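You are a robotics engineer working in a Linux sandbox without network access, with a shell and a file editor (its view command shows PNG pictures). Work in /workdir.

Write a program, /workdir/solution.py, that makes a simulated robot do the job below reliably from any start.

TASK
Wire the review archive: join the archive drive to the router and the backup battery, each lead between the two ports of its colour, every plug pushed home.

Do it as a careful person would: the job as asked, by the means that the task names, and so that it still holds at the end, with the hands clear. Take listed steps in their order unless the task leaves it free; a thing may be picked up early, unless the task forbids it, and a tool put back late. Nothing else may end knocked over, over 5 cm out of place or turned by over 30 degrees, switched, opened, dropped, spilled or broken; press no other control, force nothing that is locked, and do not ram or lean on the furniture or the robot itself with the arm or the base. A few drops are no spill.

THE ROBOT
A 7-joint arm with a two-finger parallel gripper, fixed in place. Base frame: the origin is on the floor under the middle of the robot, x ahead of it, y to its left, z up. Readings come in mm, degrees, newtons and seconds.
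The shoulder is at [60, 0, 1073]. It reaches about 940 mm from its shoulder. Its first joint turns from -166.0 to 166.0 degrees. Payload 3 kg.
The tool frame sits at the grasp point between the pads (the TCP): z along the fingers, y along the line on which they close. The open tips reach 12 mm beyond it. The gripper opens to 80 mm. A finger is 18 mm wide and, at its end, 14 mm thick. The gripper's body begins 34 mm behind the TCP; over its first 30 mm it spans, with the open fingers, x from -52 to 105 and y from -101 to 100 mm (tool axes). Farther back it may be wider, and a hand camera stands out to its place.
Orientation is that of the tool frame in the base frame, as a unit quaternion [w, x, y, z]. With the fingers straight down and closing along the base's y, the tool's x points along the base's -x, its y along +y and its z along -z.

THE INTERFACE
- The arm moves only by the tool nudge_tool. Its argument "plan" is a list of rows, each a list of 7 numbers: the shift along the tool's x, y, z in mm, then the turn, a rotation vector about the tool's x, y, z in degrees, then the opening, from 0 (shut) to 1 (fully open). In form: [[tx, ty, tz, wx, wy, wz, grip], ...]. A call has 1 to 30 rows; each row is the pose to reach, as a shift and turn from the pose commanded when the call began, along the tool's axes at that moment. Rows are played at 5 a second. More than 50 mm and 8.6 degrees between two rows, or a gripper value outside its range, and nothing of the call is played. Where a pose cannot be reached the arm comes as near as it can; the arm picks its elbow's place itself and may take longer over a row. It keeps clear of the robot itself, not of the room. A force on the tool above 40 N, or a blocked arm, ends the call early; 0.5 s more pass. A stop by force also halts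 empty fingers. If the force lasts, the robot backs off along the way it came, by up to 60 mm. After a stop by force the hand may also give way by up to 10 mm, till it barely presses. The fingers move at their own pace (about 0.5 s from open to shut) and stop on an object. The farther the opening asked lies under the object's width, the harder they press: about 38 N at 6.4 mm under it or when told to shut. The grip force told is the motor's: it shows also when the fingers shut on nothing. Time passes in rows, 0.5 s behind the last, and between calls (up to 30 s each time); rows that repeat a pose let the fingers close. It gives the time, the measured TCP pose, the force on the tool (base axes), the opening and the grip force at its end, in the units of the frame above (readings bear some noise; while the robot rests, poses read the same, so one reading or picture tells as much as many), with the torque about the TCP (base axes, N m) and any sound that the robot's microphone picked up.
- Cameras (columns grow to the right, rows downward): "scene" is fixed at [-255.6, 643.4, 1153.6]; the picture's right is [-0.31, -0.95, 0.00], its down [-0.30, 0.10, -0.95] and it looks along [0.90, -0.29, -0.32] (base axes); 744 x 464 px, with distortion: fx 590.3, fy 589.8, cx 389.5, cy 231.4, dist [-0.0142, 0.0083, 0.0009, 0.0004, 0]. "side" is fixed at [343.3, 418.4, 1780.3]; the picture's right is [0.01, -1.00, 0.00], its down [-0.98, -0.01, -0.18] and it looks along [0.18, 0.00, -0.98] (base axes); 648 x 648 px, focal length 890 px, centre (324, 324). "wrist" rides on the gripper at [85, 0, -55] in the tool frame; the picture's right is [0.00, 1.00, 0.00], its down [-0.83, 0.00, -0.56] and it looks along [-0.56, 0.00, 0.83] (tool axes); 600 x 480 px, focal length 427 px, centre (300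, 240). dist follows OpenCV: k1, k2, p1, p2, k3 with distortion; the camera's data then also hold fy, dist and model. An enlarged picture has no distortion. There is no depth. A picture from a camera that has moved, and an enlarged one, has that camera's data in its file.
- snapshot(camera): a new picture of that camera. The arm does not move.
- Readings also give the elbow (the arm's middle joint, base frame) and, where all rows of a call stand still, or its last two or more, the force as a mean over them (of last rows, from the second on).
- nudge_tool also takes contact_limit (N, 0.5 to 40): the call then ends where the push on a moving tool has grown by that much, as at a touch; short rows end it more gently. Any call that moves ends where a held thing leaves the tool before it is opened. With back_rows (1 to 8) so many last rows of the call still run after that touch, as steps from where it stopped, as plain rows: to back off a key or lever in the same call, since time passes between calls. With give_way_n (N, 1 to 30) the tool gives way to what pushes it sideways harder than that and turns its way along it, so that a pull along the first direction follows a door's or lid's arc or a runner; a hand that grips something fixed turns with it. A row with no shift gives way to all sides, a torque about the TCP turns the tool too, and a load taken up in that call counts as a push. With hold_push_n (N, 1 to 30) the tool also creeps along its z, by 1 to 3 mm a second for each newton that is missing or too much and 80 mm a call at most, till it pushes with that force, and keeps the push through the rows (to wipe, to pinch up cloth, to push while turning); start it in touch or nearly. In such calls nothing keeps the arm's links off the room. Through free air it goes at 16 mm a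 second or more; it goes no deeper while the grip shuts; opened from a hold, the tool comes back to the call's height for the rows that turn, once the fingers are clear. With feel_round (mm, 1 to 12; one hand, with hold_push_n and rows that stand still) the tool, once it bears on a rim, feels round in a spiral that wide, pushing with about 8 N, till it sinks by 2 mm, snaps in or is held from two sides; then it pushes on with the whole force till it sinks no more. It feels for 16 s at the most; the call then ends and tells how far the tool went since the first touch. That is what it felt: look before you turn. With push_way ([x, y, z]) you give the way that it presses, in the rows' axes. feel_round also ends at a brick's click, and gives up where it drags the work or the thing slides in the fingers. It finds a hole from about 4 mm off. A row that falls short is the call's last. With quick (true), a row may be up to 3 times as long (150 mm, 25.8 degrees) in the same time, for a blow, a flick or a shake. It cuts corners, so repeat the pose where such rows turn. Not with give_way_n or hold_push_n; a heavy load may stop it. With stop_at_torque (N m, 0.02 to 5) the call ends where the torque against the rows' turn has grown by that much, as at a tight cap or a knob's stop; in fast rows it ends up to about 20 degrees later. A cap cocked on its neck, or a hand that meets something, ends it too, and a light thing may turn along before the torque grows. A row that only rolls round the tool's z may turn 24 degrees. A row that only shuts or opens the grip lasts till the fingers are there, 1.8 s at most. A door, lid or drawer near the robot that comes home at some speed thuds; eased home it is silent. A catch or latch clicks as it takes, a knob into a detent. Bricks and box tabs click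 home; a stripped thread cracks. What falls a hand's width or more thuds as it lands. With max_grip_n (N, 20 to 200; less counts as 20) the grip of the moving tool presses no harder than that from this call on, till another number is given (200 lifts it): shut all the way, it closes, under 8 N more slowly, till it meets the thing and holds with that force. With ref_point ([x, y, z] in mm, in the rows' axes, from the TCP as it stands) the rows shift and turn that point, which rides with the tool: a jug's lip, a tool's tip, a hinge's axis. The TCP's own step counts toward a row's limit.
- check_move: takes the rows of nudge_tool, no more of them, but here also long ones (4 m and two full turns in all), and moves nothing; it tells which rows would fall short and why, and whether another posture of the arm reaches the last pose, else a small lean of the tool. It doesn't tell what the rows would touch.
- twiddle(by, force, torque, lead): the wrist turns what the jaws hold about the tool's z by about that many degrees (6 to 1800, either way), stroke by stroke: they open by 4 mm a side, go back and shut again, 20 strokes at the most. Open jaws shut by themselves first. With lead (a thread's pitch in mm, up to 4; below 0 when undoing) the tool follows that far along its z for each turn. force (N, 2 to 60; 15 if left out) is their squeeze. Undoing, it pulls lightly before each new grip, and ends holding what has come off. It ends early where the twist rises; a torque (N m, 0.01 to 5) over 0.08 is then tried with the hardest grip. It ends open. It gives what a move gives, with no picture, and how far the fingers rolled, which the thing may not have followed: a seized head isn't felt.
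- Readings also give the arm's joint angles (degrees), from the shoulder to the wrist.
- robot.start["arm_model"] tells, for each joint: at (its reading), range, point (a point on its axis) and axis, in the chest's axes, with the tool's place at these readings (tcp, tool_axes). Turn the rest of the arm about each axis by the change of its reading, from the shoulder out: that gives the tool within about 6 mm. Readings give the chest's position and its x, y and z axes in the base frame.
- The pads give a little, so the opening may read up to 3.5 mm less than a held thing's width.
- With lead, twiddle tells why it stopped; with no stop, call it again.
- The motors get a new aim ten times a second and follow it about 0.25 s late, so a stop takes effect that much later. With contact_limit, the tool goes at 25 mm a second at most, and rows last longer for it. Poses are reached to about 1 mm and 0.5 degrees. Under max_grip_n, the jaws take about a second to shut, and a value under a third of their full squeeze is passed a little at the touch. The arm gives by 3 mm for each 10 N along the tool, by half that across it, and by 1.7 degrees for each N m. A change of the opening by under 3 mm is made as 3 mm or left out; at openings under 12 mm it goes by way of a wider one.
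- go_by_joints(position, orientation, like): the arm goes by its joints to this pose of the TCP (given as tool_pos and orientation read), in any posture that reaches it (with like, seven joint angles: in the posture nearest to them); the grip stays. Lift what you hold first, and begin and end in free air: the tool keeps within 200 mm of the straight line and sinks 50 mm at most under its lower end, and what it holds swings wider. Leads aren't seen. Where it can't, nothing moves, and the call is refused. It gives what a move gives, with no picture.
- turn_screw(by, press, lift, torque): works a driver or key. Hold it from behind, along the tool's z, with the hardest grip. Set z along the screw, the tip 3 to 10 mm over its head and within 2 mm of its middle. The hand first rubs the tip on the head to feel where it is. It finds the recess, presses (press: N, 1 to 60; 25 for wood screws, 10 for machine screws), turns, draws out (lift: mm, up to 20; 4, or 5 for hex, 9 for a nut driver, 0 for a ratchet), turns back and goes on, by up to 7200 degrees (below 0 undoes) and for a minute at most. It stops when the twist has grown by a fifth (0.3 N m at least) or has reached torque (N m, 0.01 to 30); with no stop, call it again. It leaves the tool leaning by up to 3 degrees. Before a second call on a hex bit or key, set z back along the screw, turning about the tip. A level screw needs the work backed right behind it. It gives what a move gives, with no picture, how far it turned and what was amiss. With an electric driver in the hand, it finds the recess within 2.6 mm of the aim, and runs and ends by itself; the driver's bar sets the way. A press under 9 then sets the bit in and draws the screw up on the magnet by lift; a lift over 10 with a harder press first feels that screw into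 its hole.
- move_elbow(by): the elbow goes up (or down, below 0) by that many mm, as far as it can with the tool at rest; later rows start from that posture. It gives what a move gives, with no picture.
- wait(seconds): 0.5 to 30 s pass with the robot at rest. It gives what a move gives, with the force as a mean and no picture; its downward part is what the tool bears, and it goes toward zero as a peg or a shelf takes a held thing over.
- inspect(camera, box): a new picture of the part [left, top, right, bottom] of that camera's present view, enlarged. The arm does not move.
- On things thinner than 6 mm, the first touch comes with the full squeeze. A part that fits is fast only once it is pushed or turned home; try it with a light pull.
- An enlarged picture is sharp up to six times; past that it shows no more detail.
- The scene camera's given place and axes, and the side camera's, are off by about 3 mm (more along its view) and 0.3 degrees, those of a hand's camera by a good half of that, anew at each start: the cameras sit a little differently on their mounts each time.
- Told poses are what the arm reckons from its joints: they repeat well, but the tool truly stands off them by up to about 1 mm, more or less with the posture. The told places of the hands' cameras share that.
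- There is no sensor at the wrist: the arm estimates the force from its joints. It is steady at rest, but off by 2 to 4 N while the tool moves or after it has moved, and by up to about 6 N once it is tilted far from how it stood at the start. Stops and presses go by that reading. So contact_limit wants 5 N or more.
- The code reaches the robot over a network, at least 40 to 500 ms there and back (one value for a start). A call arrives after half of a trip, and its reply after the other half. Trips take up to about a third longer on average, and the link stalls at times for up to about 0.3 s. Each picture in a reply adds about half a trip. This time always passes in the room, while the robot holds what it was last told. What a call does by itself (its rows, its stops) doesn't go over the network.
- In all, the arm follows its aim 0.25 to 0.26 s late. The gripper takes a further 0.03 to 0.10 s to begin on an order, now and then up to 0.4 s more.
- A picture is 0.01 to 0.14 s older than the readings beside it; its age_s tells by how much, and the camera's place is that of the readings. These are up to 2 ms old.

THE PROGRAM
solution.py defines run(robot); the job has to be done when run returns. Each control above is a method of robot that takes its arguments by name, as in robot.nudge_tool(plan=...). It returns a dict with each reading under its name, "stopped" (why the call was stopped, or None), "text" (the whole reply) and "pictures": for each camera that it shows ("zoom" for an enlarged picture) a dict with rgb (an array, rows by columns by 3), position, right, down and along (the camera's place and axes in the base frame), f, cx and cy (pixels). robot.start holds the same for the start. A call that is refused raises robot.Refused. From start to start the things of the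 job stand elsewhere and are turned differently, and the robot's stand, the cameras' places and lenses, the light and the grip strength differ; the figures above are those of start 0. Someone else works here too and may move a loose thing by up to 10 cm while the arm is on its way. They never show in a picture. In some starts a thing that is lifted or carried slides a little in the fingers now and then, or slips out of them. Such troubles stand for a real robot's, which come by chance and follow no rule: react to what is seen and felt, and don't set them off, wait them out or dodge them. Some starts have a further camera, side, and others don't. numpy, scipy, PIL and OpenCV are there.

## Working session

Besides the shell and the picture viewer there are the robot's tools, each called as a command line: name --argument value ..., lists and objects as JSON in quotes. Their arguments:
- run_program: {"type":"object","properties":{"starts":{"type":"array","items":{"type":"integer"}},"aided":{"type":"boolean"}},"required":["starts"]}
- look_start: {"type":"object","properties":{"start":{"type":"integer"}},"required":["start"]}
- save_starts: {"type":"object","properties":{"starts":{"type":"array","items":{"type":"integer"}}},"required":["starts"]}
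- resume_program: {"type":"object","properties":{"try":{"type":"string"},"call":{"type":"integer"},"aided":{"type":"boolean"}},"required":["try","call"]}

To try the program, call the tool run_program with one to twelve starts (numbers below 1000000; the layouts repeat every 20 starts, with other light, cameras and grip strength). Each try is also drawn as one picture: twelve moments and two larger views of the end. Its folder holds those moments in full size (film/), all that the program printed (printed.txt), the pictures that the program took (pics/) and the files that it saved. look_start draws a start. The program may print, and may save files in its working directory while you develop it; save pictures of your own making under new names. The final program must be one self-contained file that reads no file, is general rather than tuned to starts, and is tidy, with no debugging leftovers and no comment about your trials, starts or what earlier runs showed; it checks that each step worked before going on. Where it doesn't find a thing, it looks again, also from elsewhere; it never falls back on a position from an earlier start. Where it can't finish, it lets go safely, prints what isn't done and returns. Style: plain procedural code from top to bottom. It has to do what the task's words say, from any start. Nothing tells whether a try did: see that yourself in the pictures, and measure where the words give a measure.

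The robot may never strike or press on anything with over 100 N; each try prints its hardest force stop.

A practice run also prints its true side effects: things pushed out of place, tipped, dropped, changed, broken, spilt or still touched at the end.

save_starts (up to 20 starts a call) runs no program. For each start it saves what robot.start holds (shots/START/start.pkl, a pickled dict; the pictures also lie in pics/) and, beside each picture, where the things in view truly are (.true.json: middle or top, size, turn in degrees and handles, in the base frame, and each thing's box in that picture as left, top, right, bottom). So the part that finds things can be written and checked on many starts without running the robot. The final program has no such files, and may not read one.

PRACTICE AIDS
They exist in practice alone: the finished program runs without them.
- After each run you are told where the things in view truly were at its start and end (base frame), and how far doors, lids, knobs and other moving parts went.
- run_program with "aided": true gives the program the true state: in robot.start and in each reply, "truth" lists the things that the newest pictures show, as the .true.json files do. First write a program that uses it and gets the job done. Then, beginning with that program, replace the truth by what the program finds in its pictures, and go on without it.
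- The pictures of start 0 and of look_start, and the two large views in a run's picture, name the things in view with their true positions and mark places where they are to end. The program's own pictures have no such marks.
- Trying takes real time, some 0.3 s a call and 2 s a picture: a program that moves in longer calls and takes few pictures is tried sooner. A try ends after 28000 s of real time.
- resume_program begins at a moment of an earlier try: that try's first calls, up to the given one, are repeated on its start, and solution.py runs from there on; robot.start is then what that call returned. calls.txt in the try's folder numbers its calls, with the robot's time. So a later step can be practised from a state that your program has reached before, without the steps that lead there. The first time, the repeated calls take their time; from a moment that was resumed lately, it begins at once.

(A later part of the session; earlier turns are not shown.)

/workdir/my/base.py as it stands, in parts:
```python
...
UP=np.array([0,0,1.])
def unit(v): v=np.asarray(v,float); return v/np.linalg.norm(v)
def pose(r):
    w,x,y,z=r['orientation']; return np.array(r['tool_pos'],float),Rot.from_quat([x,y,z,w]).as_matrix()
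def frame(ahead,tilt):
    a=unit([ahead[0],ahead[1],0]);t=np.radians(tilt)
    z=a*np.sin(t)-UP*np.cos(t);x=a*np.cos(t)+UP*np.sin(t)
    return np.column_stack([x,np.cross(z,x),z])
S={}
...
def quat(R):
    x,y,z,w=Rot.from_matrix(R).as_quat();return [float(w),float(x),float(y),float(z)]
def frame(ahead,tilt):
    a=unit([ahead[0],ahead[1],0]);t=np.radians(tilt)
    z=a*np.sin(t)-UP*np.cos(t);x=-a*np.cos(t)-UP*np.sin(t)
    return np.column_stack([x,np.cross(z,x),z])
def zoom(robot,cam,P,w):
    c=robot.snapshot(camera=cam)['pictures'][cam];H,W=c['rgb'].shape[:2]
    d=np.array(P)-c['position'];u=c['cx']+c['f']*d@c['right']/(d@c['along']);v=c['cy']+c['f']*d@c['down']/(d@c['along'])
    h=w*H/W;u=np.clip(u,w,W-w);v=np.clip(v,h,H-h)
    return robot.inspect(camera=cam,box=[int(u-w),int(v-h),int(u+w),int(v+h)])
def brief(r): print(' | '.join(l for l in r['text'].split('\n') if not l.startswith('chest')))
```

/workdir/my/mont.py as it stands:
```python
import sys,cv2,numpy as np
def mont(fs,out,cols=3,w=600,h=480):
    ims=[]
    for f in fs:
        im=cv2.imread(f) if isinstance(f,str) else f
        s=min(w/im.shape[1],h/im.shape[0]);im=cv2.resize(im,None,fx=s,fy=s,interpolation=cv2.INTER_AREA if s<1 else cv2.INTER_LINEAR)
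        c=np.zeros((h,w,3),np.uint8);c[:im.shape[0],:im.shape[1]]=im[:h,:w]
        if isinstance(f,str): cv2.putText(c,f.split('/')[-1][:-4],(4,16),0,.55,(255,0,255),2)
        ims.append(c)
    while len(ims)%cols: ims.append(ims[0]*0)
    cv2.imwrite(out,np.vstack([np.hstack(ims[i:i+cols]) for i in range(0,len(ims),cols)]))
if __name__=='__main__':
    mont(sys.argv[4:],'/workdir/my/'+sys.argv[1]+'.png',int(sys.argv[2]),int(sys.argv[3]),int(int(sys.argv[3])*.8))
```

run_program --starts '[0]' --aided true

```text
start 0: the program ran to its end; ended at 83 s after 75 calls; force stops 0; side effects: none; picture: runs/004_start0/film.png
truly, at the start (base frame, mm): blue lead middle [477.0, 531.0, 743.0]; blue plug middle [382.0, 676.0, 746.0], turned 34.0 degrees; blue plug middle [573.0, 388.0, 746.0], turned -146.0 degrees; green lead middle [688.0, 326.0, 743.0]; green plug middle [564.0, 472.0, 746.0], turned 40.0 degrees; green plug middle [809.0, 180.0, 746.0], turned -140.0 degrees; red lead middle [440.0, 383.0, 743.0]; red plug middle [300.0, 513.0, 746.0], turned 47.0 degrees; red plug middle [577.0, 251.0, 746.0], turned -133.0 degrees; medium star middle [328.0, 747.0, 779.0], turned -45.0 degrees
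truly, at the end (base frame, mm): blue lead middle [477.0, 531.0, 743.0]; blue plug middle [382.0, 676.0, 746.0], turned 34.0 degrees; blue plug middle [573.0, 388.0, 746.0], turned -146.0 degrees; green lead middle [688.0, 326.0, 743.0]; green plug middle [564.0, 472.0, 746.0], turned 40.0 degrees; green plug middle [809.0, 180.0, 746.0], turned -140.0 degrees; red lead middle [632.0, 321.0, 766.0]; red plug middle [634.0, 450.0, 788.0], turned -45.0 degrees; red plug middle [761.0, 323.0, 788.0], turned -45.0 degrees
ng: 14.9 | grip_force: 37.9 | joint angles: [26.8, 53.4, -3.3, 82.2, 14.8, 31.3, -31.9] | elbow: [332.1, 131.9, 1194.9] | joints allow a turn about the tool's z of: [170.0, -210.0]
34 time: 71.8 | tool_pos: [756.7, 318.0, 798.9] | orientation: [0.118, -0.379, 0.916, 0.053] | ft_force: [-19.9, -9.2, 7.5] | ft_torque: [0.01, -0.01, 0.07] | opening: 14.9 | grip_force: 38.1 | joint angles: [26.5, 53.8, -3.0, 81.2, 15.0, 32.0, -31.8] | elbow: [333.9, 132.0, 1193.2] | joints allow a turn about the tool's z of: [170.0, -210.0]
36 time: 72.9 | tool_pos: [760.1, 321.3, 799.0] | orientation: [0.12, -0.379, 0.916, 0.048] | ft_force: [-18.6, -7.8, 5.5] | ft_torque: [-0.02, 0.05, 0.17] | opening: 14.9 | grip_force: 38.2 | joint angles: [27.1, 54.5, -3.5, 80.1, 14.6, 32.1, -31.0] | elbow: [333.9, 134.0, 1188.9] | joints allow a turn about the tool's z of: [170.0, -210.0] | heard: snap
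38 time: 74.0 | tool_pos: [760.1, 321.2, 798.9] | orientation: [0.121, -0.379, 0.916, 0.049] | ft_force: [-23.1, -9.7, 8.2] | ft_torque: [0.02, 0.01, 0.21] | opening: 14.9 | grip_force: 38.3 | joint angles: [27.0, 54.6, -3.5, 80.1, 14.6, 32.1, -31.1] | elbow: [333.9, 134.0, 1188.9] | joints allow a turn about the tool's z of: [170.0, -210.0]
[{'name': 'red plug', 'centre': [634.0, 450.0, 788.0], 'size': [16.0, 13.0, 46.0], 'yaw': -45.0, 'tilt': 90, 'foot_top_z': [781.0, 795.0]}, {'name': 'red plug', 'centre': [761.0, 323.0, 788.0], 'size': [16.0, 13.0, 46.0], 'yaw': -45.0, 'tilt': 90, 'foot_top_z': [781.0, 795.0]}]
time: 78.0 | tool_pos: [760.0, 321.2, 798.8] | orientation: [0.122, -0.379, 0.916, 0.049] | ft_force: [-0.4, 0.1, -0.6] | mean force: [-0.33, 0.23, -0.53] | ft_torque: [0.02, -0.02, 0.01] | opening: 36.0 | grip_force: 0.0 | joint angles: [26.9, 54.3, -3.4, 80.5, 14.6, 31.8, -31.2] | elbow: [334.0, 134.0, 1190.1] | joints allow a turn about the tool's z of: [170.0, -210.0]
time: 79.2 | tool_pos: [750.9, 309.4, 846.9] | orientation: [0.124, -0.375, 0.917, 0.049] | ft_force: [0.3, 2.5, 0.0] | ft_torque: [-0.25, 0.12, -0.02] | opening: 36.0 | grip_force: 0.1 | joint angles: [26.8, 46.6, -3.7, 86.9, 14.3, 32.9, -31.0] | elbow: [317.8, 124.1, 1230.2] | joints allow a turn about the tool's z of: [170.0, -210.0]
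[{'name': 'red plug', 'centre': [634.0, 450.0, 788.0], 'size': [16.0, 13.0, 46.0], 'yaw': -45.0, 'tilt': 90, 'foot_top_z': [781.0, 795.0]}, {'name': 'red plug', 'centre': [761.0, 323.0, 788.0], 'size': [16.0, 13.0, 46.0], 'yaw': -45.0, 'tilt': 90, 'foot_top_z': [781.0, 795.0]}]
```

```bash
cd /workdir; sed -e 's/| joint angles.*of: \[[^]]*\]//' -e 's/orientation/q/; s/tool_pos/p/; s/ft_//g' runs/004_start0/printed.txt | cut -c1-260; ls runs/004_start0/pics | grep png | tr '\n' ' '
```

```text
<class 'list'>
time: 1.9 | p: [350.0, 399.6, 950.0] | q: [0.119, -0.381, 0.915, 0.05] | force: [0.4, 1.9, 0.0] | torque: [-0.16, 0.06, 0.0] | opening: 79.9 | grip_force: 0.0 
time: 8.6 | p: [302.2, 511.0, 757.0] | q: [-0.049, 0.923, -0.362, -0.121] | force: [1.3, 2.1, 1.7] | torque: [-0.16, 0.22, 0.3] | opening: 36.0 | grip_force: 0.0 
time: 10.7 | p: [302.1, 511.0, 757.2] | q: [-0.049, 0.923, -0.362, -0.121] | force: [1.2, 2.1, 1.6] | torque: [-0.16, 0.22, 0.3] | opening: 15.2 | grip_force: 37.7 
time: 13.3 | p: [301.9, 510.9, 826.8] | q: [-0.045, 0.923, -0.362, -0.121] | force: [0.5, 3.2, 0.6] | torque: [-0.27, 0.08, 0.02] | opening: 15.2 | grip_force: 37.7 
time: 17.1 | p: [592.3, 406.7, 837.9] | q: [0.12, -0.378, 0.917, 0.048] | force: [-0.2, 1.7, 1.3] | torque: [-0.32, 0.0, -0.05] | opening: 15.2 | grip_force: 37.3 
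time: 18.9 | p: [606.7, 423.8, 799.1] | q: [0.123, -0.378, 0.916, 0.052] | force: [-0.2, 1.5, 0.6] | torque: [-0.19, 0.03, -0.11] | opening: 15.2 | grip_force: 37.8 
time: 20.0 | p: [607.0, 421.4, 798.8] | q: [0.116, -0.378, 0.917, 0.052] | force: [-0.6, 1.4, 0.4] | torque: [-0.16, 0.03, -0.13] | opening: 15.2 | grip_force: 38.5 
[{'name': 'red plug', 'centre': [609.0, 423.0, 788.0], 'size': [16.0, 13.0, 46.0], 'yaw': -45.0, 'tilt': 90, 'foot_top_z': [782.0, 795.0]}, {'name': 'red plug', 'centre': [638.0, 184.0, 746.0], 'size': [16.0, 13.0, 46.0], 'yaw': -100.0, 'tilt': 90, 'foot_top_z
18 time: 23.3 | p: [618.9, 435.5, 798.9] | q: [0.125, -0.383, 0.914, 0.049] | force: [-0.2, 2.5, 0.2] | torque: [-0.28, -0.09, -0.06] | opening: 15.2 | grip_force: 37.9 
20 time: 24.4 | p: [621.1, 436.7, 798.3] | q: [0.119, -0.378, 0.917, 0.047] | force: [-0.2, 1.8, 1.0] | torque: [-0.21, -0.01, -0.04] | opening: 15.2 | grip_force: 37.4 
22 time: 25.5 | p: [622.6, 437.2, 799.3] | q: [0.122, -0.378, 0.916, 0.051] | force: [-0.8, 1.4, 0.5] | torque: [-0.09, -0.09, 0.07] | opening: 15.2 | grip_force: 37.9 
24 time: 26.6 | p: [623.9, 440.1, 798.4] | q: [0.119, -0.381, 0.915, 0.053] | force: [0.5, 3.1, 0.5] | torque: [-0.29, 0.09, -0.03] | opening: 15.2 | grip_force: 38.2 
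26 time: 27.7 | p: [625.2, 440.6, 799.6] | q: [0.12, -0.378, 0.917, 0.046] | force: [0.0, 2.5, 0.4] | torque: [-0.26, -0.07, -0.06] | opening: 15.2 | grip_force: 38.3 
28 time: 28.8 | p: [626.3, 442.0, 798.5] | q: [0.12, -0.38, 0.916, 0.052] | force: [0.4, 1.2, -0.9] | torque: [-0.16, -0.22, -0.1] | opening: 15.2 | grip_force: 38.3 
30 time: 29.9 | p: [627.1, 443.0, 798.2] | q: [0.122, -0.381, 0.915, 0.05] | force: [-2.7, -0.7, -0.7] | torque: [-0.12, -0.1, 0.03] | opening: 15.2 | grip_force: 38.2 
32 time: 31.0 | p: [628.3, 444.6, 798.8] | q: [0.117, -0.379, 0.917, 0.05] | force: [-6.5, -3.1, -1.6] | torque: [-0.24, -0.04, 0.04] | opening: 15.2 | grip_force: 37.6 
34 time: 32.1 | p: [629.4, 445.3, 798.5] | q: [0.12, -0.379, 0.916, 0.051] | force: [-10.4, -6.3, 2.3] | torque: [-0.23, -0.05, -0.01] | opening: 15.2 | grip_force: 37.9 
36 time: 33.2 | p: [631.9, 448.0, 798.6] | q: [0.119, -0.379, 0.916, 0.05] | force: [-10.5, -6.6, 1.7] | torque: [-0.09, -0.08, 0.1] | opening: 15.2 | grip_force: 38.1  | heard: snap
38 time: 34.2 | p: [632.3, 448.4, 798.6] | q: [0.119, -0.379, 0.916, 0.05] | force: [-15.2, -9.5, 3.6] | torque: [-0.16, -0.01, -0.06] | opening: 15.2 | grip_force: 37.9 
[{'name': 'red plug', 'centre': [634.0, 450.0, 788.0], 'size': [16.0, 13.0, 46.0], 'yaw': -45.0, 'tilt': 90, 'foot_top_z': [781.0, 794.0]}, {'name': 'red plug', 'centre': [638.0, 163.0, 746.0], 'size': [16.0, 13.0, 46.0], 'yaw': -117.0, 'tilt': 90, 'foot_top_z
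time: 37.6 | p: [632.3, 448.5, 798.5] | q: [0.119, -0.379, 0.916, 0.05] | force: [-0.2, 0.9, 0.2] | mean force: [-0.16, 0.75, 0.21] | torque: [-0.09, -0.13, -0.01] | opening: 36.0 | grip_force: 0.1 
time: 38.9 | p: [622.2, 436.0, 848.4] | q: [0.126, -0.379, 0.915, 0.05] | force: [-0.7, 1.4, -0.3] | torque: [-0.04, -0.09, 0.05] | opening: 36.0 | grip_force: 0.0 
[{'name': 'red plug', 'centre': [634.0, 450.0, 788.0], 'size': [16.0, 13.0, 46.0], 'yaw': -45.0, 'tilt': 90, 'foot_top_z': [781.0, 795.0]}, {'name': 'red plug', 'centre': [638.0, 163.0, 746.0], 'size': [16.0, 13.0, 46.0], 'yaw': -117.0, 'tilt': 90, 'foot_top_z
time: 48.9 | p: [635.8, 164.4, 757.4] | q: [0.13, 0.233, 0.963, -0.03] | force: [1.2, 1.2, 0.4] | torque: [-0.29, 0.15, 0.09] | opening: 36.0 | grip_force: 0.1 
time: 51.0 | p: [635.8, 164.2, 757.3] | q: [0.125, 0.229, 0.965, -0.029] | force: [1.6, 1.3, 1.3] | torque: [-0.27, 0.29, 0.01] | opening: 14.9 | grip_force: 38.2 
time: 53.4 | p: [634.4, 164.6, 826.4] | q: [0.129, 0.232, 0.964, -0.031] | force: [-0.7, 1.0, 0.8] | torque: [-0.11, -0.02, 0.03] | opening: 14.9 | grip_force: 37.7 
time: 56.8 | p: [720.9, 281.0, 838.6] | q: [0.12, -0.378, 0.916, 0.048] | force: [-0.2, 1.1, -0.4] | torque: [-0.12, -0.05, -0.01] | opening: 14.9 | grip_force: 38.1 
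time: 58.6 | p: [733.6, 296.5, 798.9] | q: [0.121, -0.383, 0.914, 0.053] | force: [1.3, 2.5, -0.3] | torque: [-0.16, 0.23, 0.04] | opening: 14.9 | grip_force: 38.2 
time: 59.7 | p: [734.1, 294.4, 798.3] | q: [0.118, -0.379, 0.917, 0.049] | force: [1.1, 2.2, 0.0] | torque: [-0.17, 0.28, -0.08] | opening: 14.9 | grip_force: 37.8 
[{'name': 'red plug', 'centre': [634.0, 450.0, 788.0], 'size': [16.0, 13.0, 46.0], 'yaw': -45.0, 'tilt': 90, 'foot_top_z': [781.0, 795.0]}, {'name': 'red plug', 'centre': [735.0, 296.0, 788.0], 'size': [16.0, 13.0, 46.0], 'yaw': -46.0, 'tilt': 89, 'foot_top_z'
18 time: 63.1 | p: [746.9, 307.4, 798.6] | q: [0.125, -0.379, 0.916, 0.049] | force: [0.4, 2.1, 0.2] | torque: [-0.36, -0.03, 0.15] | opening: 14.9 | grip_force: 37.9 
20 time: 64.2 | p: [749.2, 310.0, 799.0] | q: [0.118, -0.378, 0.917, 0.049] | force: [-0.3, 1.8, -0.1] | torque: [-0.07, -0.06, -0.04] | opening: 14.9 | grip_force: 37.6 
22 time: 65.3 | p: [749.5, 310.8, 798.8] | q: [0.121, -0.378, 0.916, 0.052] | force: [-0.7, 1.4, -0.7] | torque: [-0.06, -0.21, 0.05] | opening: 14.9 | grip_force: 38.0 
24 time: 66.4 | p: [751.9, 312.3, 798.0] | q: [0.118, -0.383, 0.915, 0.049] | force: [-0.2, 1.9, 0.4] | torque: [-0.4, -0.06, -0.01] | opening: 14.9 | grip_force: 37.5 
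26 time: 67.5 | p: [752.4, 314.1, 798.9] | q: [0.122, -0.378, 0.916, 0.052] | force: [0.1, 1.5, 1.2] | torque: [-0.17, -0.05, -0.05] | opening: 14.9 | grip_force: 38.4 
28 time: 68.5 | p: [753.6, 315.2, 799.1] | q: [0.121, -0.38, 0.916, 0.049] | force: [-3.6, 1.7, 0.1] | torque: [-0.12, 0.03, 0.05] | opening: 14.9 | grip_force: 37.7 
30 time: 69.6 | p: [754.8, 316.1, 798.7] | q: [0.121, -0.38, 0.916, 0.05] | force: [-6.6, -0.6, 3.0] | torque: [-0.01, 0.05, 0.03] | opening: 14.9 | grip_force: 37.9 
32 time: 70.7 | p: [755.3, 316.6, 798.8] | q: [0.119, -0.381, 0.916, 0.049] | force: [-12.7, -3.6, 5.5] | torque: [-0.06, 0.08, 0.1] | opening: 14.9 | grip_force: 37.9 
34 time: 71.8 | p: [756.7, 318.0, 798.9] | q: [0.118, -0.379, 0.916, 0.053] | force: [-19.9, -9.2, 7.5] | torque: [0.01, -0.01, 0.07] | opening: 14.9 | grip_force: 38.1 
36 time: 72.9 | p: [760.1, 321.3, 799.0] | q: [0.12, -0.379, 0.916, 0.048] | force: [-18.6, -7.8, 5.5] | torque: [-0.02, 0.05, 0.17] | opening: 14.9 | grip_force: 38.2  | heard: snap
38 time: 74.0 | p: [760.1, 321.2, 798.9] | q: [0.121, -0.379, 0.916, 0.049] | force: [-23.1, -9.7, 8.2] | torque: [0.02, 0.01, 0.21] | opening: 14.9 | grip_force: 38.3 
[{'name': 'red plug', 'centre': [634.0, 450.0, 788.0], 'size': [16.0, 13.0, 46.0], 'yaw': -45.0, 'tilt': 90, 'foot_top_z': [781.0, 795.0]}, {'name': 'red plug', 'centre': [761.0, 323.0, 788.0], 'size': [16.0, 13.0, 46.0], 'yaw': -45.0, 'tilt': 90, 'foot_top_z'
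time: 78.0 | p: [760.0, 321.2, 798.8] | q: [0.122, -0.379, 0.916, 0.049] | force: [-0.4, 0.1, -0.6] | mean force: [-0.33, 0.23, -0.53] | torque: [0.02, -0.02, 0.01] | opening: 36.0 | grip_force: 0.0 
time: 79.2 | p: [750.9, 309.4, 846.9] | q: [0.124, -0.375, 0.917, 0.049] | force: [0.3, 2.5, 0.0] | torque: [-0.25, 0.12, -0.02] | opening: 36.0 | grip_force: 0.1 
[{'name': 'red plug', 'centre': [634.0, 450.0, 788.0], 'size': [16.0, 13.0, 46.0], 'yaw': -45.0, 'tilt': 90, 'foot_top_z': [781.0, 795.0]}, {'name': 'red plug', 'centre': [761.0, 323.0, 788.0], 'size': [16.0, 13.0, 46.0], 'yaw': -45.0, 'tilt': 90, 'foot_top_z'
000_scene.png 000_side.png 000_wrist.png 005_wrist.png 007_wrist.png 010_wrist.png 011_zoom.png 013_zoom.png 016_wrist.png 019_wrist.png 020_zoom.png 021_side.png 036_wrist.png 037_scene.png 038_zoom.png 041_wrist.png 044_side.png 045_scene.png 048_wrist.png 051_wrist.png 053_wrist.png 054_zoom.png 056_zoom.png 059_wrist.png 062_wrist.png 063_zoom.png 064_side.png 079_wrist.png 080_scene.png 081_zoom.png 084_wrist.png 087_side.png 088_scene.png 
```

View /workdir/runs/004_start0/film.png

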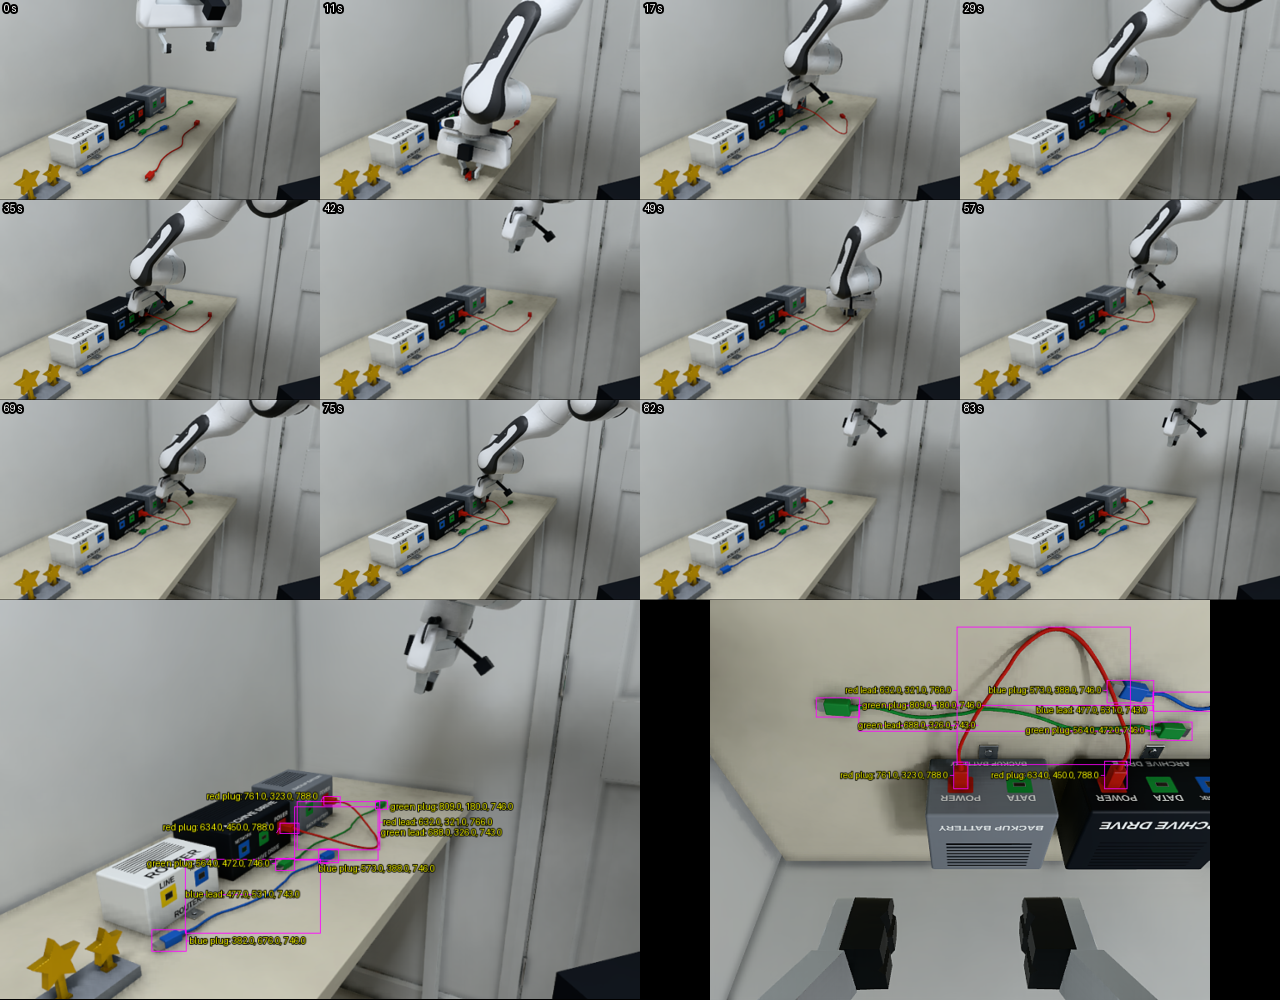

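```bash
cd /workdir; D=runs/004_start0/pics; python3 my/mont.py a 4 480 $D/{005_wrist,007_wrist,010_wrist,013_zoom,016_wrist,019_wrist,063_zoom,036_wrist,041_wrist,044_side,087_side,081_zoom}.png
```

```text
(no output)
```

View /workdir/my/a.png

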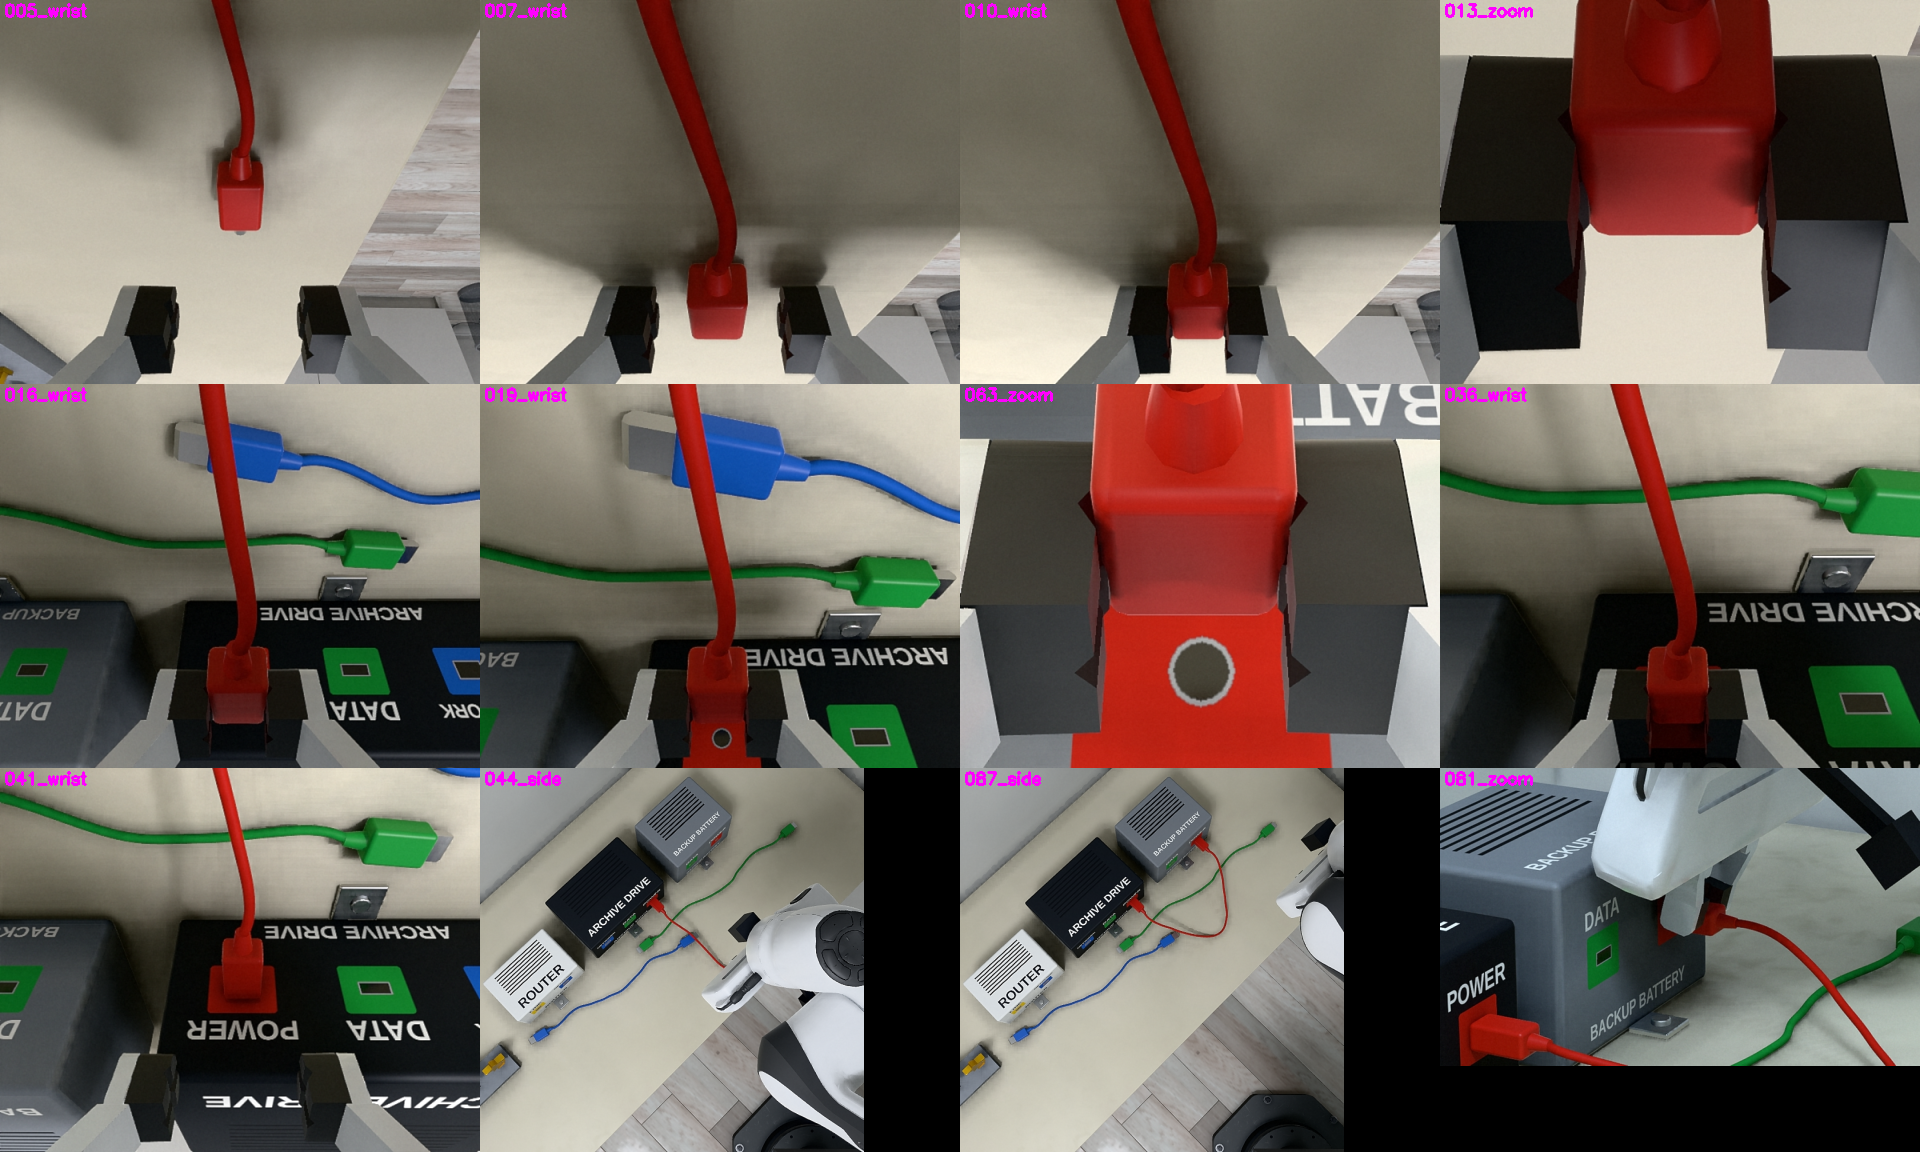

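```bash
cd /workdir; cat >> my/base.py <<'E'
def truth(r,name): return [(t['centre'],t['yaw'],t['tilt'],t['foot_top_z']) for t in r.get('truth',[]) if t['name']==name]
def goc(robot,p,R,grip,step=40,turn=8,hold=0,**kw):
    p0,R0=S['c'];d=R0.T@(p-p0);w=np.degrees(Rot.from_matrix(R0.T@R).as_rotvec())
    n=int(max(1,np.ceil(np.linalg.norm(d)/step),np.ceil(np.linalg.norm(w)/turn)))
    rows=[[*(d*k/n),*(w*k/n),grip] for k in range(1,n+1)];rows+=[rows[-1]]*hold
    S['r']=r=robot.nudge_tool(plan=[[float(v) for v in r] for r in rows],**kw)
    S['c']=(np.array(p,float),R)
    pm,Rm=pose(r)
    ex=[l for l in r['text'].split('\n') if not l.startswith(('chest','time','tool_pos','orient','ft_','open','grip_f','joint','elbow'))]
    print('%.1f'%r['time'],pm,'err',np.round(pm-p,1),np.round(np.degrees(Rot.from_matrix(Rm@R.T).as_rotvec()),1),'F',r['ft_force'],r['opening'],r['stopped'],ex,[k for k in r if k not in S['keys']])
    if r['stopped'] or 'hold_push_n' in kw: S['c']=(pm,Rm)
    return r
E
cat my/base.py > solution.py; cat >> solution.py <<'E'
def run(robot):
    S['r']=robot.start;S['keys']=set(robot.start)
    n=unit([.707,.707,0]);R=frame(n,15)
    p=np.array([500,400,900.])
    S['r']=robot.go_by_joints(position=list(p),orientation=quat(R),like=[42,20,0,120,0,20,0]);S['c']=(p,R);brief(S['r'])
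    for k in range(6): goc(robot,p+n*2*k,R,0)
    for k in range(3): goc(robot,p+n*10,R,0)
    for k in range(3): goc(robot,p+n*10+UP*.3*k,R,0,hold=2)
    for d in ([40,0,0],[0,40,0],[0,0,40],[-40,0,0],[0,-40,0],[0,0,-40]):
        goc(robot,p+np.array(d),R,0); goc(robot,p,R,0)
    print('top drag')
    R=frame(n,0)
    c=np.array([564,472,753+12.])+n*3
    goc(robot,c+UP*80,R,0);goc(robot,c+UP*4,R,0)
    goc(robot,c-UP*6,R,0,step=2,contact_limit=6)
    p=S['c'][0]
    goc(robot,p,R,0,hold=3,hold_push_n=8)
    zoom(robot,'scene',c,62);robot.snapshot(camera='wrist')
    p=S['c'][0]
    goc(robot,p-n*85,R,0,step=8,hold_push_n=8)
    r=zoom(robot,'scene',c-n*85,62);robot.snapshot(camera='wrist');print(truth(r,'green plug'))
    p=S['c'][0]
    goc(robot,p+UP*60,R,0);r=robot.snapshot(camera='wrist');print(truth(r,'green plug'))
    goc(robot,p+UP*150,R,0)
    print('side push')
    R=frame(n,12)
    c=np.array([382,676,740+16.])+n*21
    goc(robot,c+UP*120,R,0);r=robot.snapshot(camera='wrist');print(truth(r,'blue plug'))
    goc(robot,c+UP*20,R,0);goc(robot,c,R,0,step=5,contact_limit=8)
    goc(robot,c-n*80,R,0,step=12);r=robot.snapshot(camera='wrist');print(truth(r,'blue plug'))
    goc(robot,c-n*75+UP*60,R,0);r=robot.snapshot(camera='wrist');print(truth(r,'blue plug'))
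    for u in (0,1):
        goc(robot,np.array([420,450,1080.])+u*np.array([160,-160,0]),frame(n,-25),1);r=robot.snapshot(camera='wrist')
    print(r['truth'])
    try: print(robot.check_move(plan=[[0,0,-900,0,0,0,1]]))
    except Exception as e: print(e)
    print(robot.check_move(plan=[[0,0,10,0,0,0,1]]))
E
```

```text
(no output)
```

run_program --starts '[0]' --aided true

```text
start 0: the program ran to its end; ended at 66 s after 53 calls; force stops 1, the hardest at 87 N; side effects: none; picture: runs/005_start0/film.png
truly, at the start (base frame, mm): blue lead middle [477.0, 531.0, 743.0]; blue plug middle [382.0, 676.0, 746.0], turned 34.0 degrees; blue plug middle [573.0, 388.0, 746.0], turned -146.0 degrees; green lead middle [688.0, 326.0, 743.0]; green plug middle [564.0, 472.0, 746.0], turned 40.0 degrees; green plug middle [809.0, 180.0, 746.0], turned -140.0 degrees; red lead middle [440.0, 383.0, 743.0]; red plug middle [300.0, 513.0, 746.0], turned 47.0 degrees; red plug middle [577.0, 251.0, 746.0], turned -133.0 degrees; medium star middle [328.0, 747.0, 779.0], turned -45.0 degrees
truly, at the end (base frame, mm): blue lead middle [477.0, 531.0, 743.0]; blue plug middle [382.0, 676.0, 746.0], turned 34.0 degrees; blue plug middle [573.0, 388.0, 746.0], turned -146.0 degrees; green lead middle [688.0, 326.0, 743.0]; green plug middle [564.0, 472.0, 746.0], turned 40.0 degrees; green plug middle [809.0, 180.0, 746.0], turned -140.0 degrees; red lead middle [440.0, 383.0, 743.0]; red plug middle [300.0, 513.0, 746.0], turned 47.0 degrees; red plug middle [577.0, 251.0, 746.0], turned -133.0 degrees
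.0], 'size': [16.0, 13.0, 49.0], 'yaw': -146.0, 'tilt': 90, 'foot_top_z': [740.0, 753.0]}, {'name': 'green lead', 'centre': [688.0, 326.0, 743.0], 'corners': [[577.0, 456.0, 746.0], [796.0, 195.0, 746.0], [796.0, 195.0, 746.0], [577.0, 456.0, 746.0]], 'top_z': 746.0}, {'name': 'green plug', 'centre': [564.0, 472.0, 746.0], 'size': [16.0, 13.0, 45.0], 'yaw': 40.0, 'tilt': 90, 'foot_top_z': [740.0, 753.0]}, {'name': 'green plug', 'centre': [809.0, 180.0, 746.0], 'size': [16.0, 13.0, 45.0], 'yaw': -140.0, 'tilt': 90, 'foot_top_z': [740.0, 753.0]}, {'name': 'red lead', 'centre': [440.0, 383.0, 743.0], 'corners': [[315.0, 499.0, 746.0], [315.0, 499.0, 746.0], [562.0, 265.0, 746.0], [562.0, 265.0, 746.0]], 'top_z': 746.0}, {'name': 'red plug', 'centre': [300.0, 513.0, 746.0], 'size': [16.0, 13.0, 46.0], 'yaw': 47.0, 'tilt': 90, 'foot_top_z': [740.0, 753.0]}, {'name': 'red plug', 'centre': [577.0, 251.0, 746.0], 'size': [16.0, 13.0, 46.0], 'yaw': -133.0, 'tilt': 90, 'foot_top_z': [740.0, 753.0]}], 'pictures': {}}
{'stopped': None, 'text': 'every row is in reach', 'every row is in reach': '', 'truth': [{'name': 'blue lead', 'centre': [477.0, 531.0, 743.0], 'corners': [[395.0, 657.0, 746.0], [560.0, 407.0, 746.0], [560.0, 407.0, 746.0], [395.0, 657.0, 746.0]], 'top_z': 746.0}, {'name': 'blue plug', 'centre': [382.0, 676.0, 746.0], 'size': [16.0, 13.0, 49.0], 'yaw': 34.0, 'tilt': 90, 'foot_top_z': [740.0, 753.0]}, {'name': 'blue plug', 'centre': [573.0, 388.0, 746.0], 'size': [16.0, 13.0, 49.0], 'yaw': -146.0, 'tilt': 90, 'foot_top_z': [740.0, 753.0]}, {'name': 'green lead', 'centre': [688.0, 326.0, 743.0], 'corners': [[577.0, 456.0, 746.0], [796.0, 195.0, 746.0], [796.0, 195.0, 746.0], [577.0, 456.0, 746.0]], 'top_z': 746.0}, {'name': 'green plug', 'centre': [564.0, 472.0, 746.0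], 'size': [16.0, 13.0, 45.0], 'yaw': 40.0, 'tilt': 90, 'foot_top_z': [740.0, 753.0]}, {'name': 'green plug', 'centre': [809.0, 180.0, 746.0], 'size': [16.0, 13.0, 45.0], 'yaw': -140.0, 'tilt': 90, 'foot_top_z': [740.0, 753.0]}, {'name': 'red lead', 'centre': [440.0, 383.0, 743.0], 'corners': [[315.0, 499.0, 746.0], [315.0, 499.0, 746.0], [562.0, 265.0, 746.0], [562.0, 265.0, 746.0]], 'top_z': 746.0}, {'name': 'red plug', 'centre': [300.0, 513.0, 746.0], 'size': [16.0, 13.0, 46.0], 'yaw': 47.0, 'tilt': 90, 'foot_top_z': [740.0, 753.0]}, {'name': 'red plug', 'centre': [577.0, 251.0, 746.0], 'size': [16.0, 13.0, 46.0], 'yaw': -133.0, 'tilt': 90, 'foot_top_z': [740.0, 753.0]}], 'pictures': {}}
```

```bash
cd /workdir; cut -c1-330 runs/005_start0/printed.txt
```

```text
time: 2.8 | tool_pos: [499.6, 400.3, 899.5] | orientation: [0.121, -0.379, 0.916, 0.049] | ft_force: [0.2, 1.7, 1.1] | ft_torque: [-0.18, 0.08, 0.08] | opening: 79.9 | grip_force: 0.0 | joint angles: [47.4, 17.5, -4.8, 128.6, 5.5, 19.0, -6.8] | elbow: [183.0, 123.2, 1350.0]
4.3 [500.1 400.1 900. ] err [0.1 0.1 0. ] [ 0. -0. -0.] F [-0.7, 0.7, 0.3] 0.0 None ['mean force: [-0.74, 0.76, 0.3]'] ['mean force', "joints allow a turn about the tool's z of"]
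5.4 [501.2 401.8 900.5] err [-0.2  0.4  0.5] [ 0. -0. -0.] F [-1.4, 1.5, 0.0] 0.0 None [] ["joints allow a turn about the tool's z of"]
6.5 [502.5 402.2 900.2] err [-0.3 -0.6  0.2] [ 0. -0. -0.] F [-0.9, 1.2, 0.3] 0.0 None [] ["joints allow a turn about the tool's z of"]
7.5 [504.1 404.  900.1] err [-0.1 -0.2  0.1] [ 0. -0. -0.] F [0.0, 2.0, 0.9] 0.0 None [] ["joints allow a turn about the tool's z of"]
8.6 [505.6 405.3 900.1] err [-0.1 -0.4  0.1] [ 0. -0. -0.] F [0.5, 2.9, 1.7] 0.0 None [] ["joints allow a turn about the tool's z of"]
9.7 [507.4 407.  900.3] err [ 0.3 -0.1  0.3] [ 0. -0. -0.] F [0.9, 3.2, 1.6] 0.0 None [] ["joints allow a turn about the tool's z of"]
10.8 [507.3 406.9 900.2] err [ 0.2 -0.2  0.2] [ 0. -0. -0.] F [0.9, 3.1, 1.6] 0.0 None ['mean force: [0.92, 3.17, 1.57]'] ['mean force', "joints allow a turn about the tool's z of"]
11.9 [507.3 406.9 900.2] err [ 0.2 -0.2  0.2] [ 0. -0. -0.] F [0.9, 3.2, 1.5] 0.0 None ['mean force: [0.92, 3.19, 1.56]'] ['mean force', "joints allow a turn about the tool's z of"]
13.0 [507.3 406.9 900.2] err [ 0.2 -0.2  0.2] [ 0. -0. -0.] F [1.0, 3.1, 1.6] 0.0 None ['mean force: [0.93, 3.18, 1.56]'] ['mean force', "joints allow a turn about the tool's z of"]
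14.5 [507.3 406.9 900.2] err [ 0.2 -0.2  0.2] [ 0. -0. -0.] F [0.9, 3.2, 1.6] 0.0 None ['mean force: [0.92, 3.18, 1.56]'] ['mean force', "joints allow a turn about the tool's z of"]
16.0 [507.3 406.9 900.2] err [ 0.2 -0.2 -0.1] [ 0. -0. -0.] F [0.9, 3.2, 1.6] 0.0 None ['mean force: [0.91, 3.19, 1.53]'] ['mean force', "joints allow a turn about the tool's z of"]
17.4 [507.3 406.9 900.2] err [ 0.2 -0.2 -0.4] [ 0. -0. -0.] F [0.9, 3.2, 1.5] 0.0 None ['mean force: [0.92, 3.18, 1.54]'] ['mean force', "joints allow a turn about the tool's z of"]
18.5 [539.8 399.8 900.1] err [-0.2 -0.2  0.1] [-0.   0.1 -0. ] F [0.0, 2.1, 1.2] 0.0 None [] ["joints allow a turn about the tool's z of"]
19.8 [500.1 399.7 900.5] err [ 0.1 -0.3  0.5] [ 0.1 -0.1 -0.1] F [-0.6, 2.0, -0.2] 0.0 None [] ["joints allow a turn about the tool's z of"]
21.1 [500.5 439.4 900.1] err [ 0.5 -0.6  0.1] [-0.   0.1 -0. ] F [0.5, 1.5, 0.1] 0.0 None [] ["joints allow a turn about the tool's z of"]
22.4 [499.2 400.5 900.2] err [-0.8  0.5  0.2] [ 0.1 -0.   0.1] F [-0.8, 2.6, 0.2] 0.0 None [] ["joints allow a turn about the tool's z of"]
23.4 [499.8 400.4 940.5] err [-0.2  0.4  0.5] [ 0. -0. -0.] F [0.7, 2.7, 1.3] 0.0 None [] ["joints allow a turn about the tool's z of"]
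24.5 [499.9 399.8 900.4] err [-0.1 -0.2  0.4] [ 0.1  0.1 -0. ] F [-0.5, 0.8, 1.2] 0.0 None [] ["joints allow a turn about the tool's z of"]
25.8 [460.  399.7 900.3] err [ 0.  -0.3  0.3] [ 0. -0. -0.] F [-0.3, 3.7, 0.4] 0.0 None [] ["joints allow a turn about the tool's z of"]
27.1 [499.8 400.  900.2] err [-0.2  0.   0.2] [ 0.1  0.1 -0. ] F [-0.5, 1.8, 0.6] 0.0 None [] ["joints allow a turn about the tool's z of"]
28.4 [499.4 359.7 899.9] err [-0.6 -0.3 -0.1] [ 0.1  0.  -0. ] F [-0.3, 1.2, -1.0] 0.0 None [] ["joints allow a turn about the tool's z of"]
29.6 [500.1 399.6 899.8] err [ 0.1 -0.4 -0.2] [-0.1  0.  -0.1] F [-0.5, 1.4, 0.0] 0.0 None [] ["joints allow a turn about the tool's z of"]
30.9 [499.8 400.  859.7] err [-0.2  0.  -0.3] [ 0. -0. -0.] F [0.6, 2.6, 0.2] 0.0 None [] ["joints allow a turn about the tool's z of"]
32.0 [500.  400.2 899.8] err [ 0.   0.2 -0.2] [ 0. -0. -0.] F [0.0, 1.7, 0.8] 0.0 None [] ["joints allow a turn about the tool's z of"]
top drag
33.5 [566.2 473.9 845.2] err [ 0.1 -0.2  0.2] [-0.4  0.1 -0.1] F [-0.5, 0.8, -0.1] 0.0 None [] ["joints allow a turn about the tool's z of"]
34.9 [566.  474.2 785.7] err [-0.1  0.1 16.7] [-0.2  0.2 -0.1] F [1.7, 1.4, 1.5] 0.0 stopped in row 2: the force on the tool passed its limit at 87 N (the readings are from after the stop); the commanded pose is now the measured one ['stops so far: 1, the hardest at 87 N', 'stopped in row 2: the force on the tool passed its limi
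36.5 [566.4 474.5 785.3] err [ 0.3  0.4 26.3] [ 0.  -0.1 -0.1] F [1.2, 1.7, 0.5] 0.0 stopped in row 3: the force on the tool changed by as much as was asked; the commanded pose now lies on the row's line, as far along as the tool got ['stops so far: 1, the hardest at 87 N', "stopped in row 3: the force on the tool changed by as 
38.2 [567.4 475.  785. ] err [ 1.   0.5 -0.3] [ 0.4 -0.3 -0.1] F [1.7, 0.9, 7.6] 0.0 None ['mean force: [1.38, 0.82, 7.56]', 'stops so far: 1, the hardest at 87 N'] ['mean force', "joints allow a turn about the tool's z of", 'stops so far']
43.0 [506.4 413.9 759.5] err [ -0.9  -1.  -25.5] [-0.5  0.4 -0.1] F [0.7, 2.0, 1.9] 0.0 None ['stops so far: 1, the hardest at 87 N'] ["joints allow a turn about the tool's z of", 'stops so far']
[([564.0, 472.0, 746.0], 40.0, 90, [740.0, 753.0]), ([809.0, 180.0, 746.0], -140.0, 90, [740.0, 753.0])]
45.9 [505.9 413.4 819.1] err [-0.5 -0.5 -0.4] [-0.1  0.2 -0.1] F [0.3, 1.5, -0.3] 0.0 None ['stops so far: 1, the hardest at 87 N'] ["joints allow a turn about the tool's z of", 'stops so far']
[([564.0, 472.0, 746.0], 40.0, 90, [740.0, 753.0]), ([809.0, 180.0, 746.0], -140.0, 90, [740.0, 753.0])]
48.0 [505.8 414.1 910.3] err [-0.6  0.2  0.8] [-0.   0.1 -0.1] F [0.3, 1.2, 1.1] 0.0 None ['stops so far: 1, the hardest at 87 N'] ["joints allow a turn about the tool's z of", 'stops so far']
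side push
50.5 [396.2 690.7 875.4] err [-0.6 -0.1 -0.6] [-0.3  0.2  0. ] F [-0.5, 0.4, -0.2] 0.0 None ['stops so far: 1, the hardest at 87 N'] ["joints allow a turn about the tool's z of", 'stops so far']
[([382.0, 676.0, 746.0], 34.0, 90, [740.0, 753.0]), ([573.0, 388.0, 746.0], -146.0, 90, [740.0, 753.0])]
52.5 [395.4 691.9 780.6] err [-1.4  1.1  4.6] [0.6 0.6 0.4] F [-1.5, 0.4, 4.4] 0.0 None ['stops so far: 1, the hardest at 87 N'] ["joints allow a turn about the tool's z of", 'stops so far']
53.8 [396.3 691.2 780.1] err [-0.5  0.4 24.1] [0.8 0.7 0.6] F [-1.0, -1.6, 4.2] 0.0 stopped in row 2: the force on the tool changed by as much as was asked; the commanded pose now lies on the row's line, as far along as the tool got ['stops so far: 1, the hardest at 87 N', "stopped in row 2: the force on the tool changed by as m
56.1 [343.3 639.8 774.1] err [ 3.   5.5 18.1] [ 3.2  1.8 -1.6] F [5.2, 4.5, 28.1] 0.0 None ['stops so far: 1, the hardest at 87 N'] ["joints allow a turn about the tool's z of", 'stops so far']
[([382.0, 676.0, 746.0], 34.0, 90, [740.0, 753.0]), ([573.0, 388.0, 746.0], -146.0, 90, [740.0, 753.0])]
58.0 [342.7 637.9 815.3] err [-1.1  0.1 -0.7] [-0.8 -0.5 -0.6] F [-1.3, 1.6, 1.7] 0.0 None ['stops so far: 1, the hardest at 87 N'] ["joints allow a turn about the tool's z of", 'stops so far']
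[([382.0, 676.0, 746.0], 34.0, 90, [740.0, 753.0]), ([573.0, 388.0, 746.0], -146.0, 90, [740.0, 753.0])]
61.2 [ 414.2  454.6 1083.6] err [-5.8  4.6  3.6] [-0.6 -0.8 -0.3] F [1.1, 2.2, 1.7] 79.9 None ['stops so far: 1, the hardest at 87 N'] ["joints allow a turn about the tool's z of", 'stops so far']
64.6 [ 572.9  294.1 1087.4] err [-7.1  4.1  7.4] [-0.9 -0.5 -0.2] F [1.4, 2.5, 0.8] 79.9 None ['stops so far: 1, the hardest at 87 N'] ["joints allow a turn about the tool's z of", 'stops so far']
[{'name': 'blue lead', 'centre': [477.0, 531.0, 743.0], 'corners': [[395.0, 657.0, 746.0], [560.0, 407.0, 746.0], [560.0, 407.0, 746.0], [395.0, 657.0, 746.0]], 'top_z': 746.0}, {'name': 'blue plug', 'centre': [382.0, 676.0, 746.0], 'size': [16.0, 13.0, 49.0], 'yaw': 34.0, 'tilt': 90, 'foot_top_z': [740.0, 753.0]}, {'name': 'blu
{'stopped': None, 'text': 'would fall short: row 1 (row 1: the arm is stretched; short by 797.0 mm and 0.0 degrees; no clear posture reaches the last pose from here)', 'would fall short': 'row 1 (row 1: the arm is stretched; short by 797.0 mm and 0.0 degrees; no clear posture reaches the last pose from here)', 'truth': [{'name':
{'stopped': None, 'text': 'every row is in reach', 'every row is in reach': '', 'truth': [{'name': 'blue lead', 'centre': [477.0, 531.0, 743.0], 'corners': [[395.0, 657.0, 746.0], [560.0, 407.0, 746.0], [560.0, 407.0, 746.0], [395.0, 657.0, 746.0]], 'top_z': 746.0}, {'name': 'blue plug', 'centre': [382.0, 676.0, 746.0], 'size': 
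```

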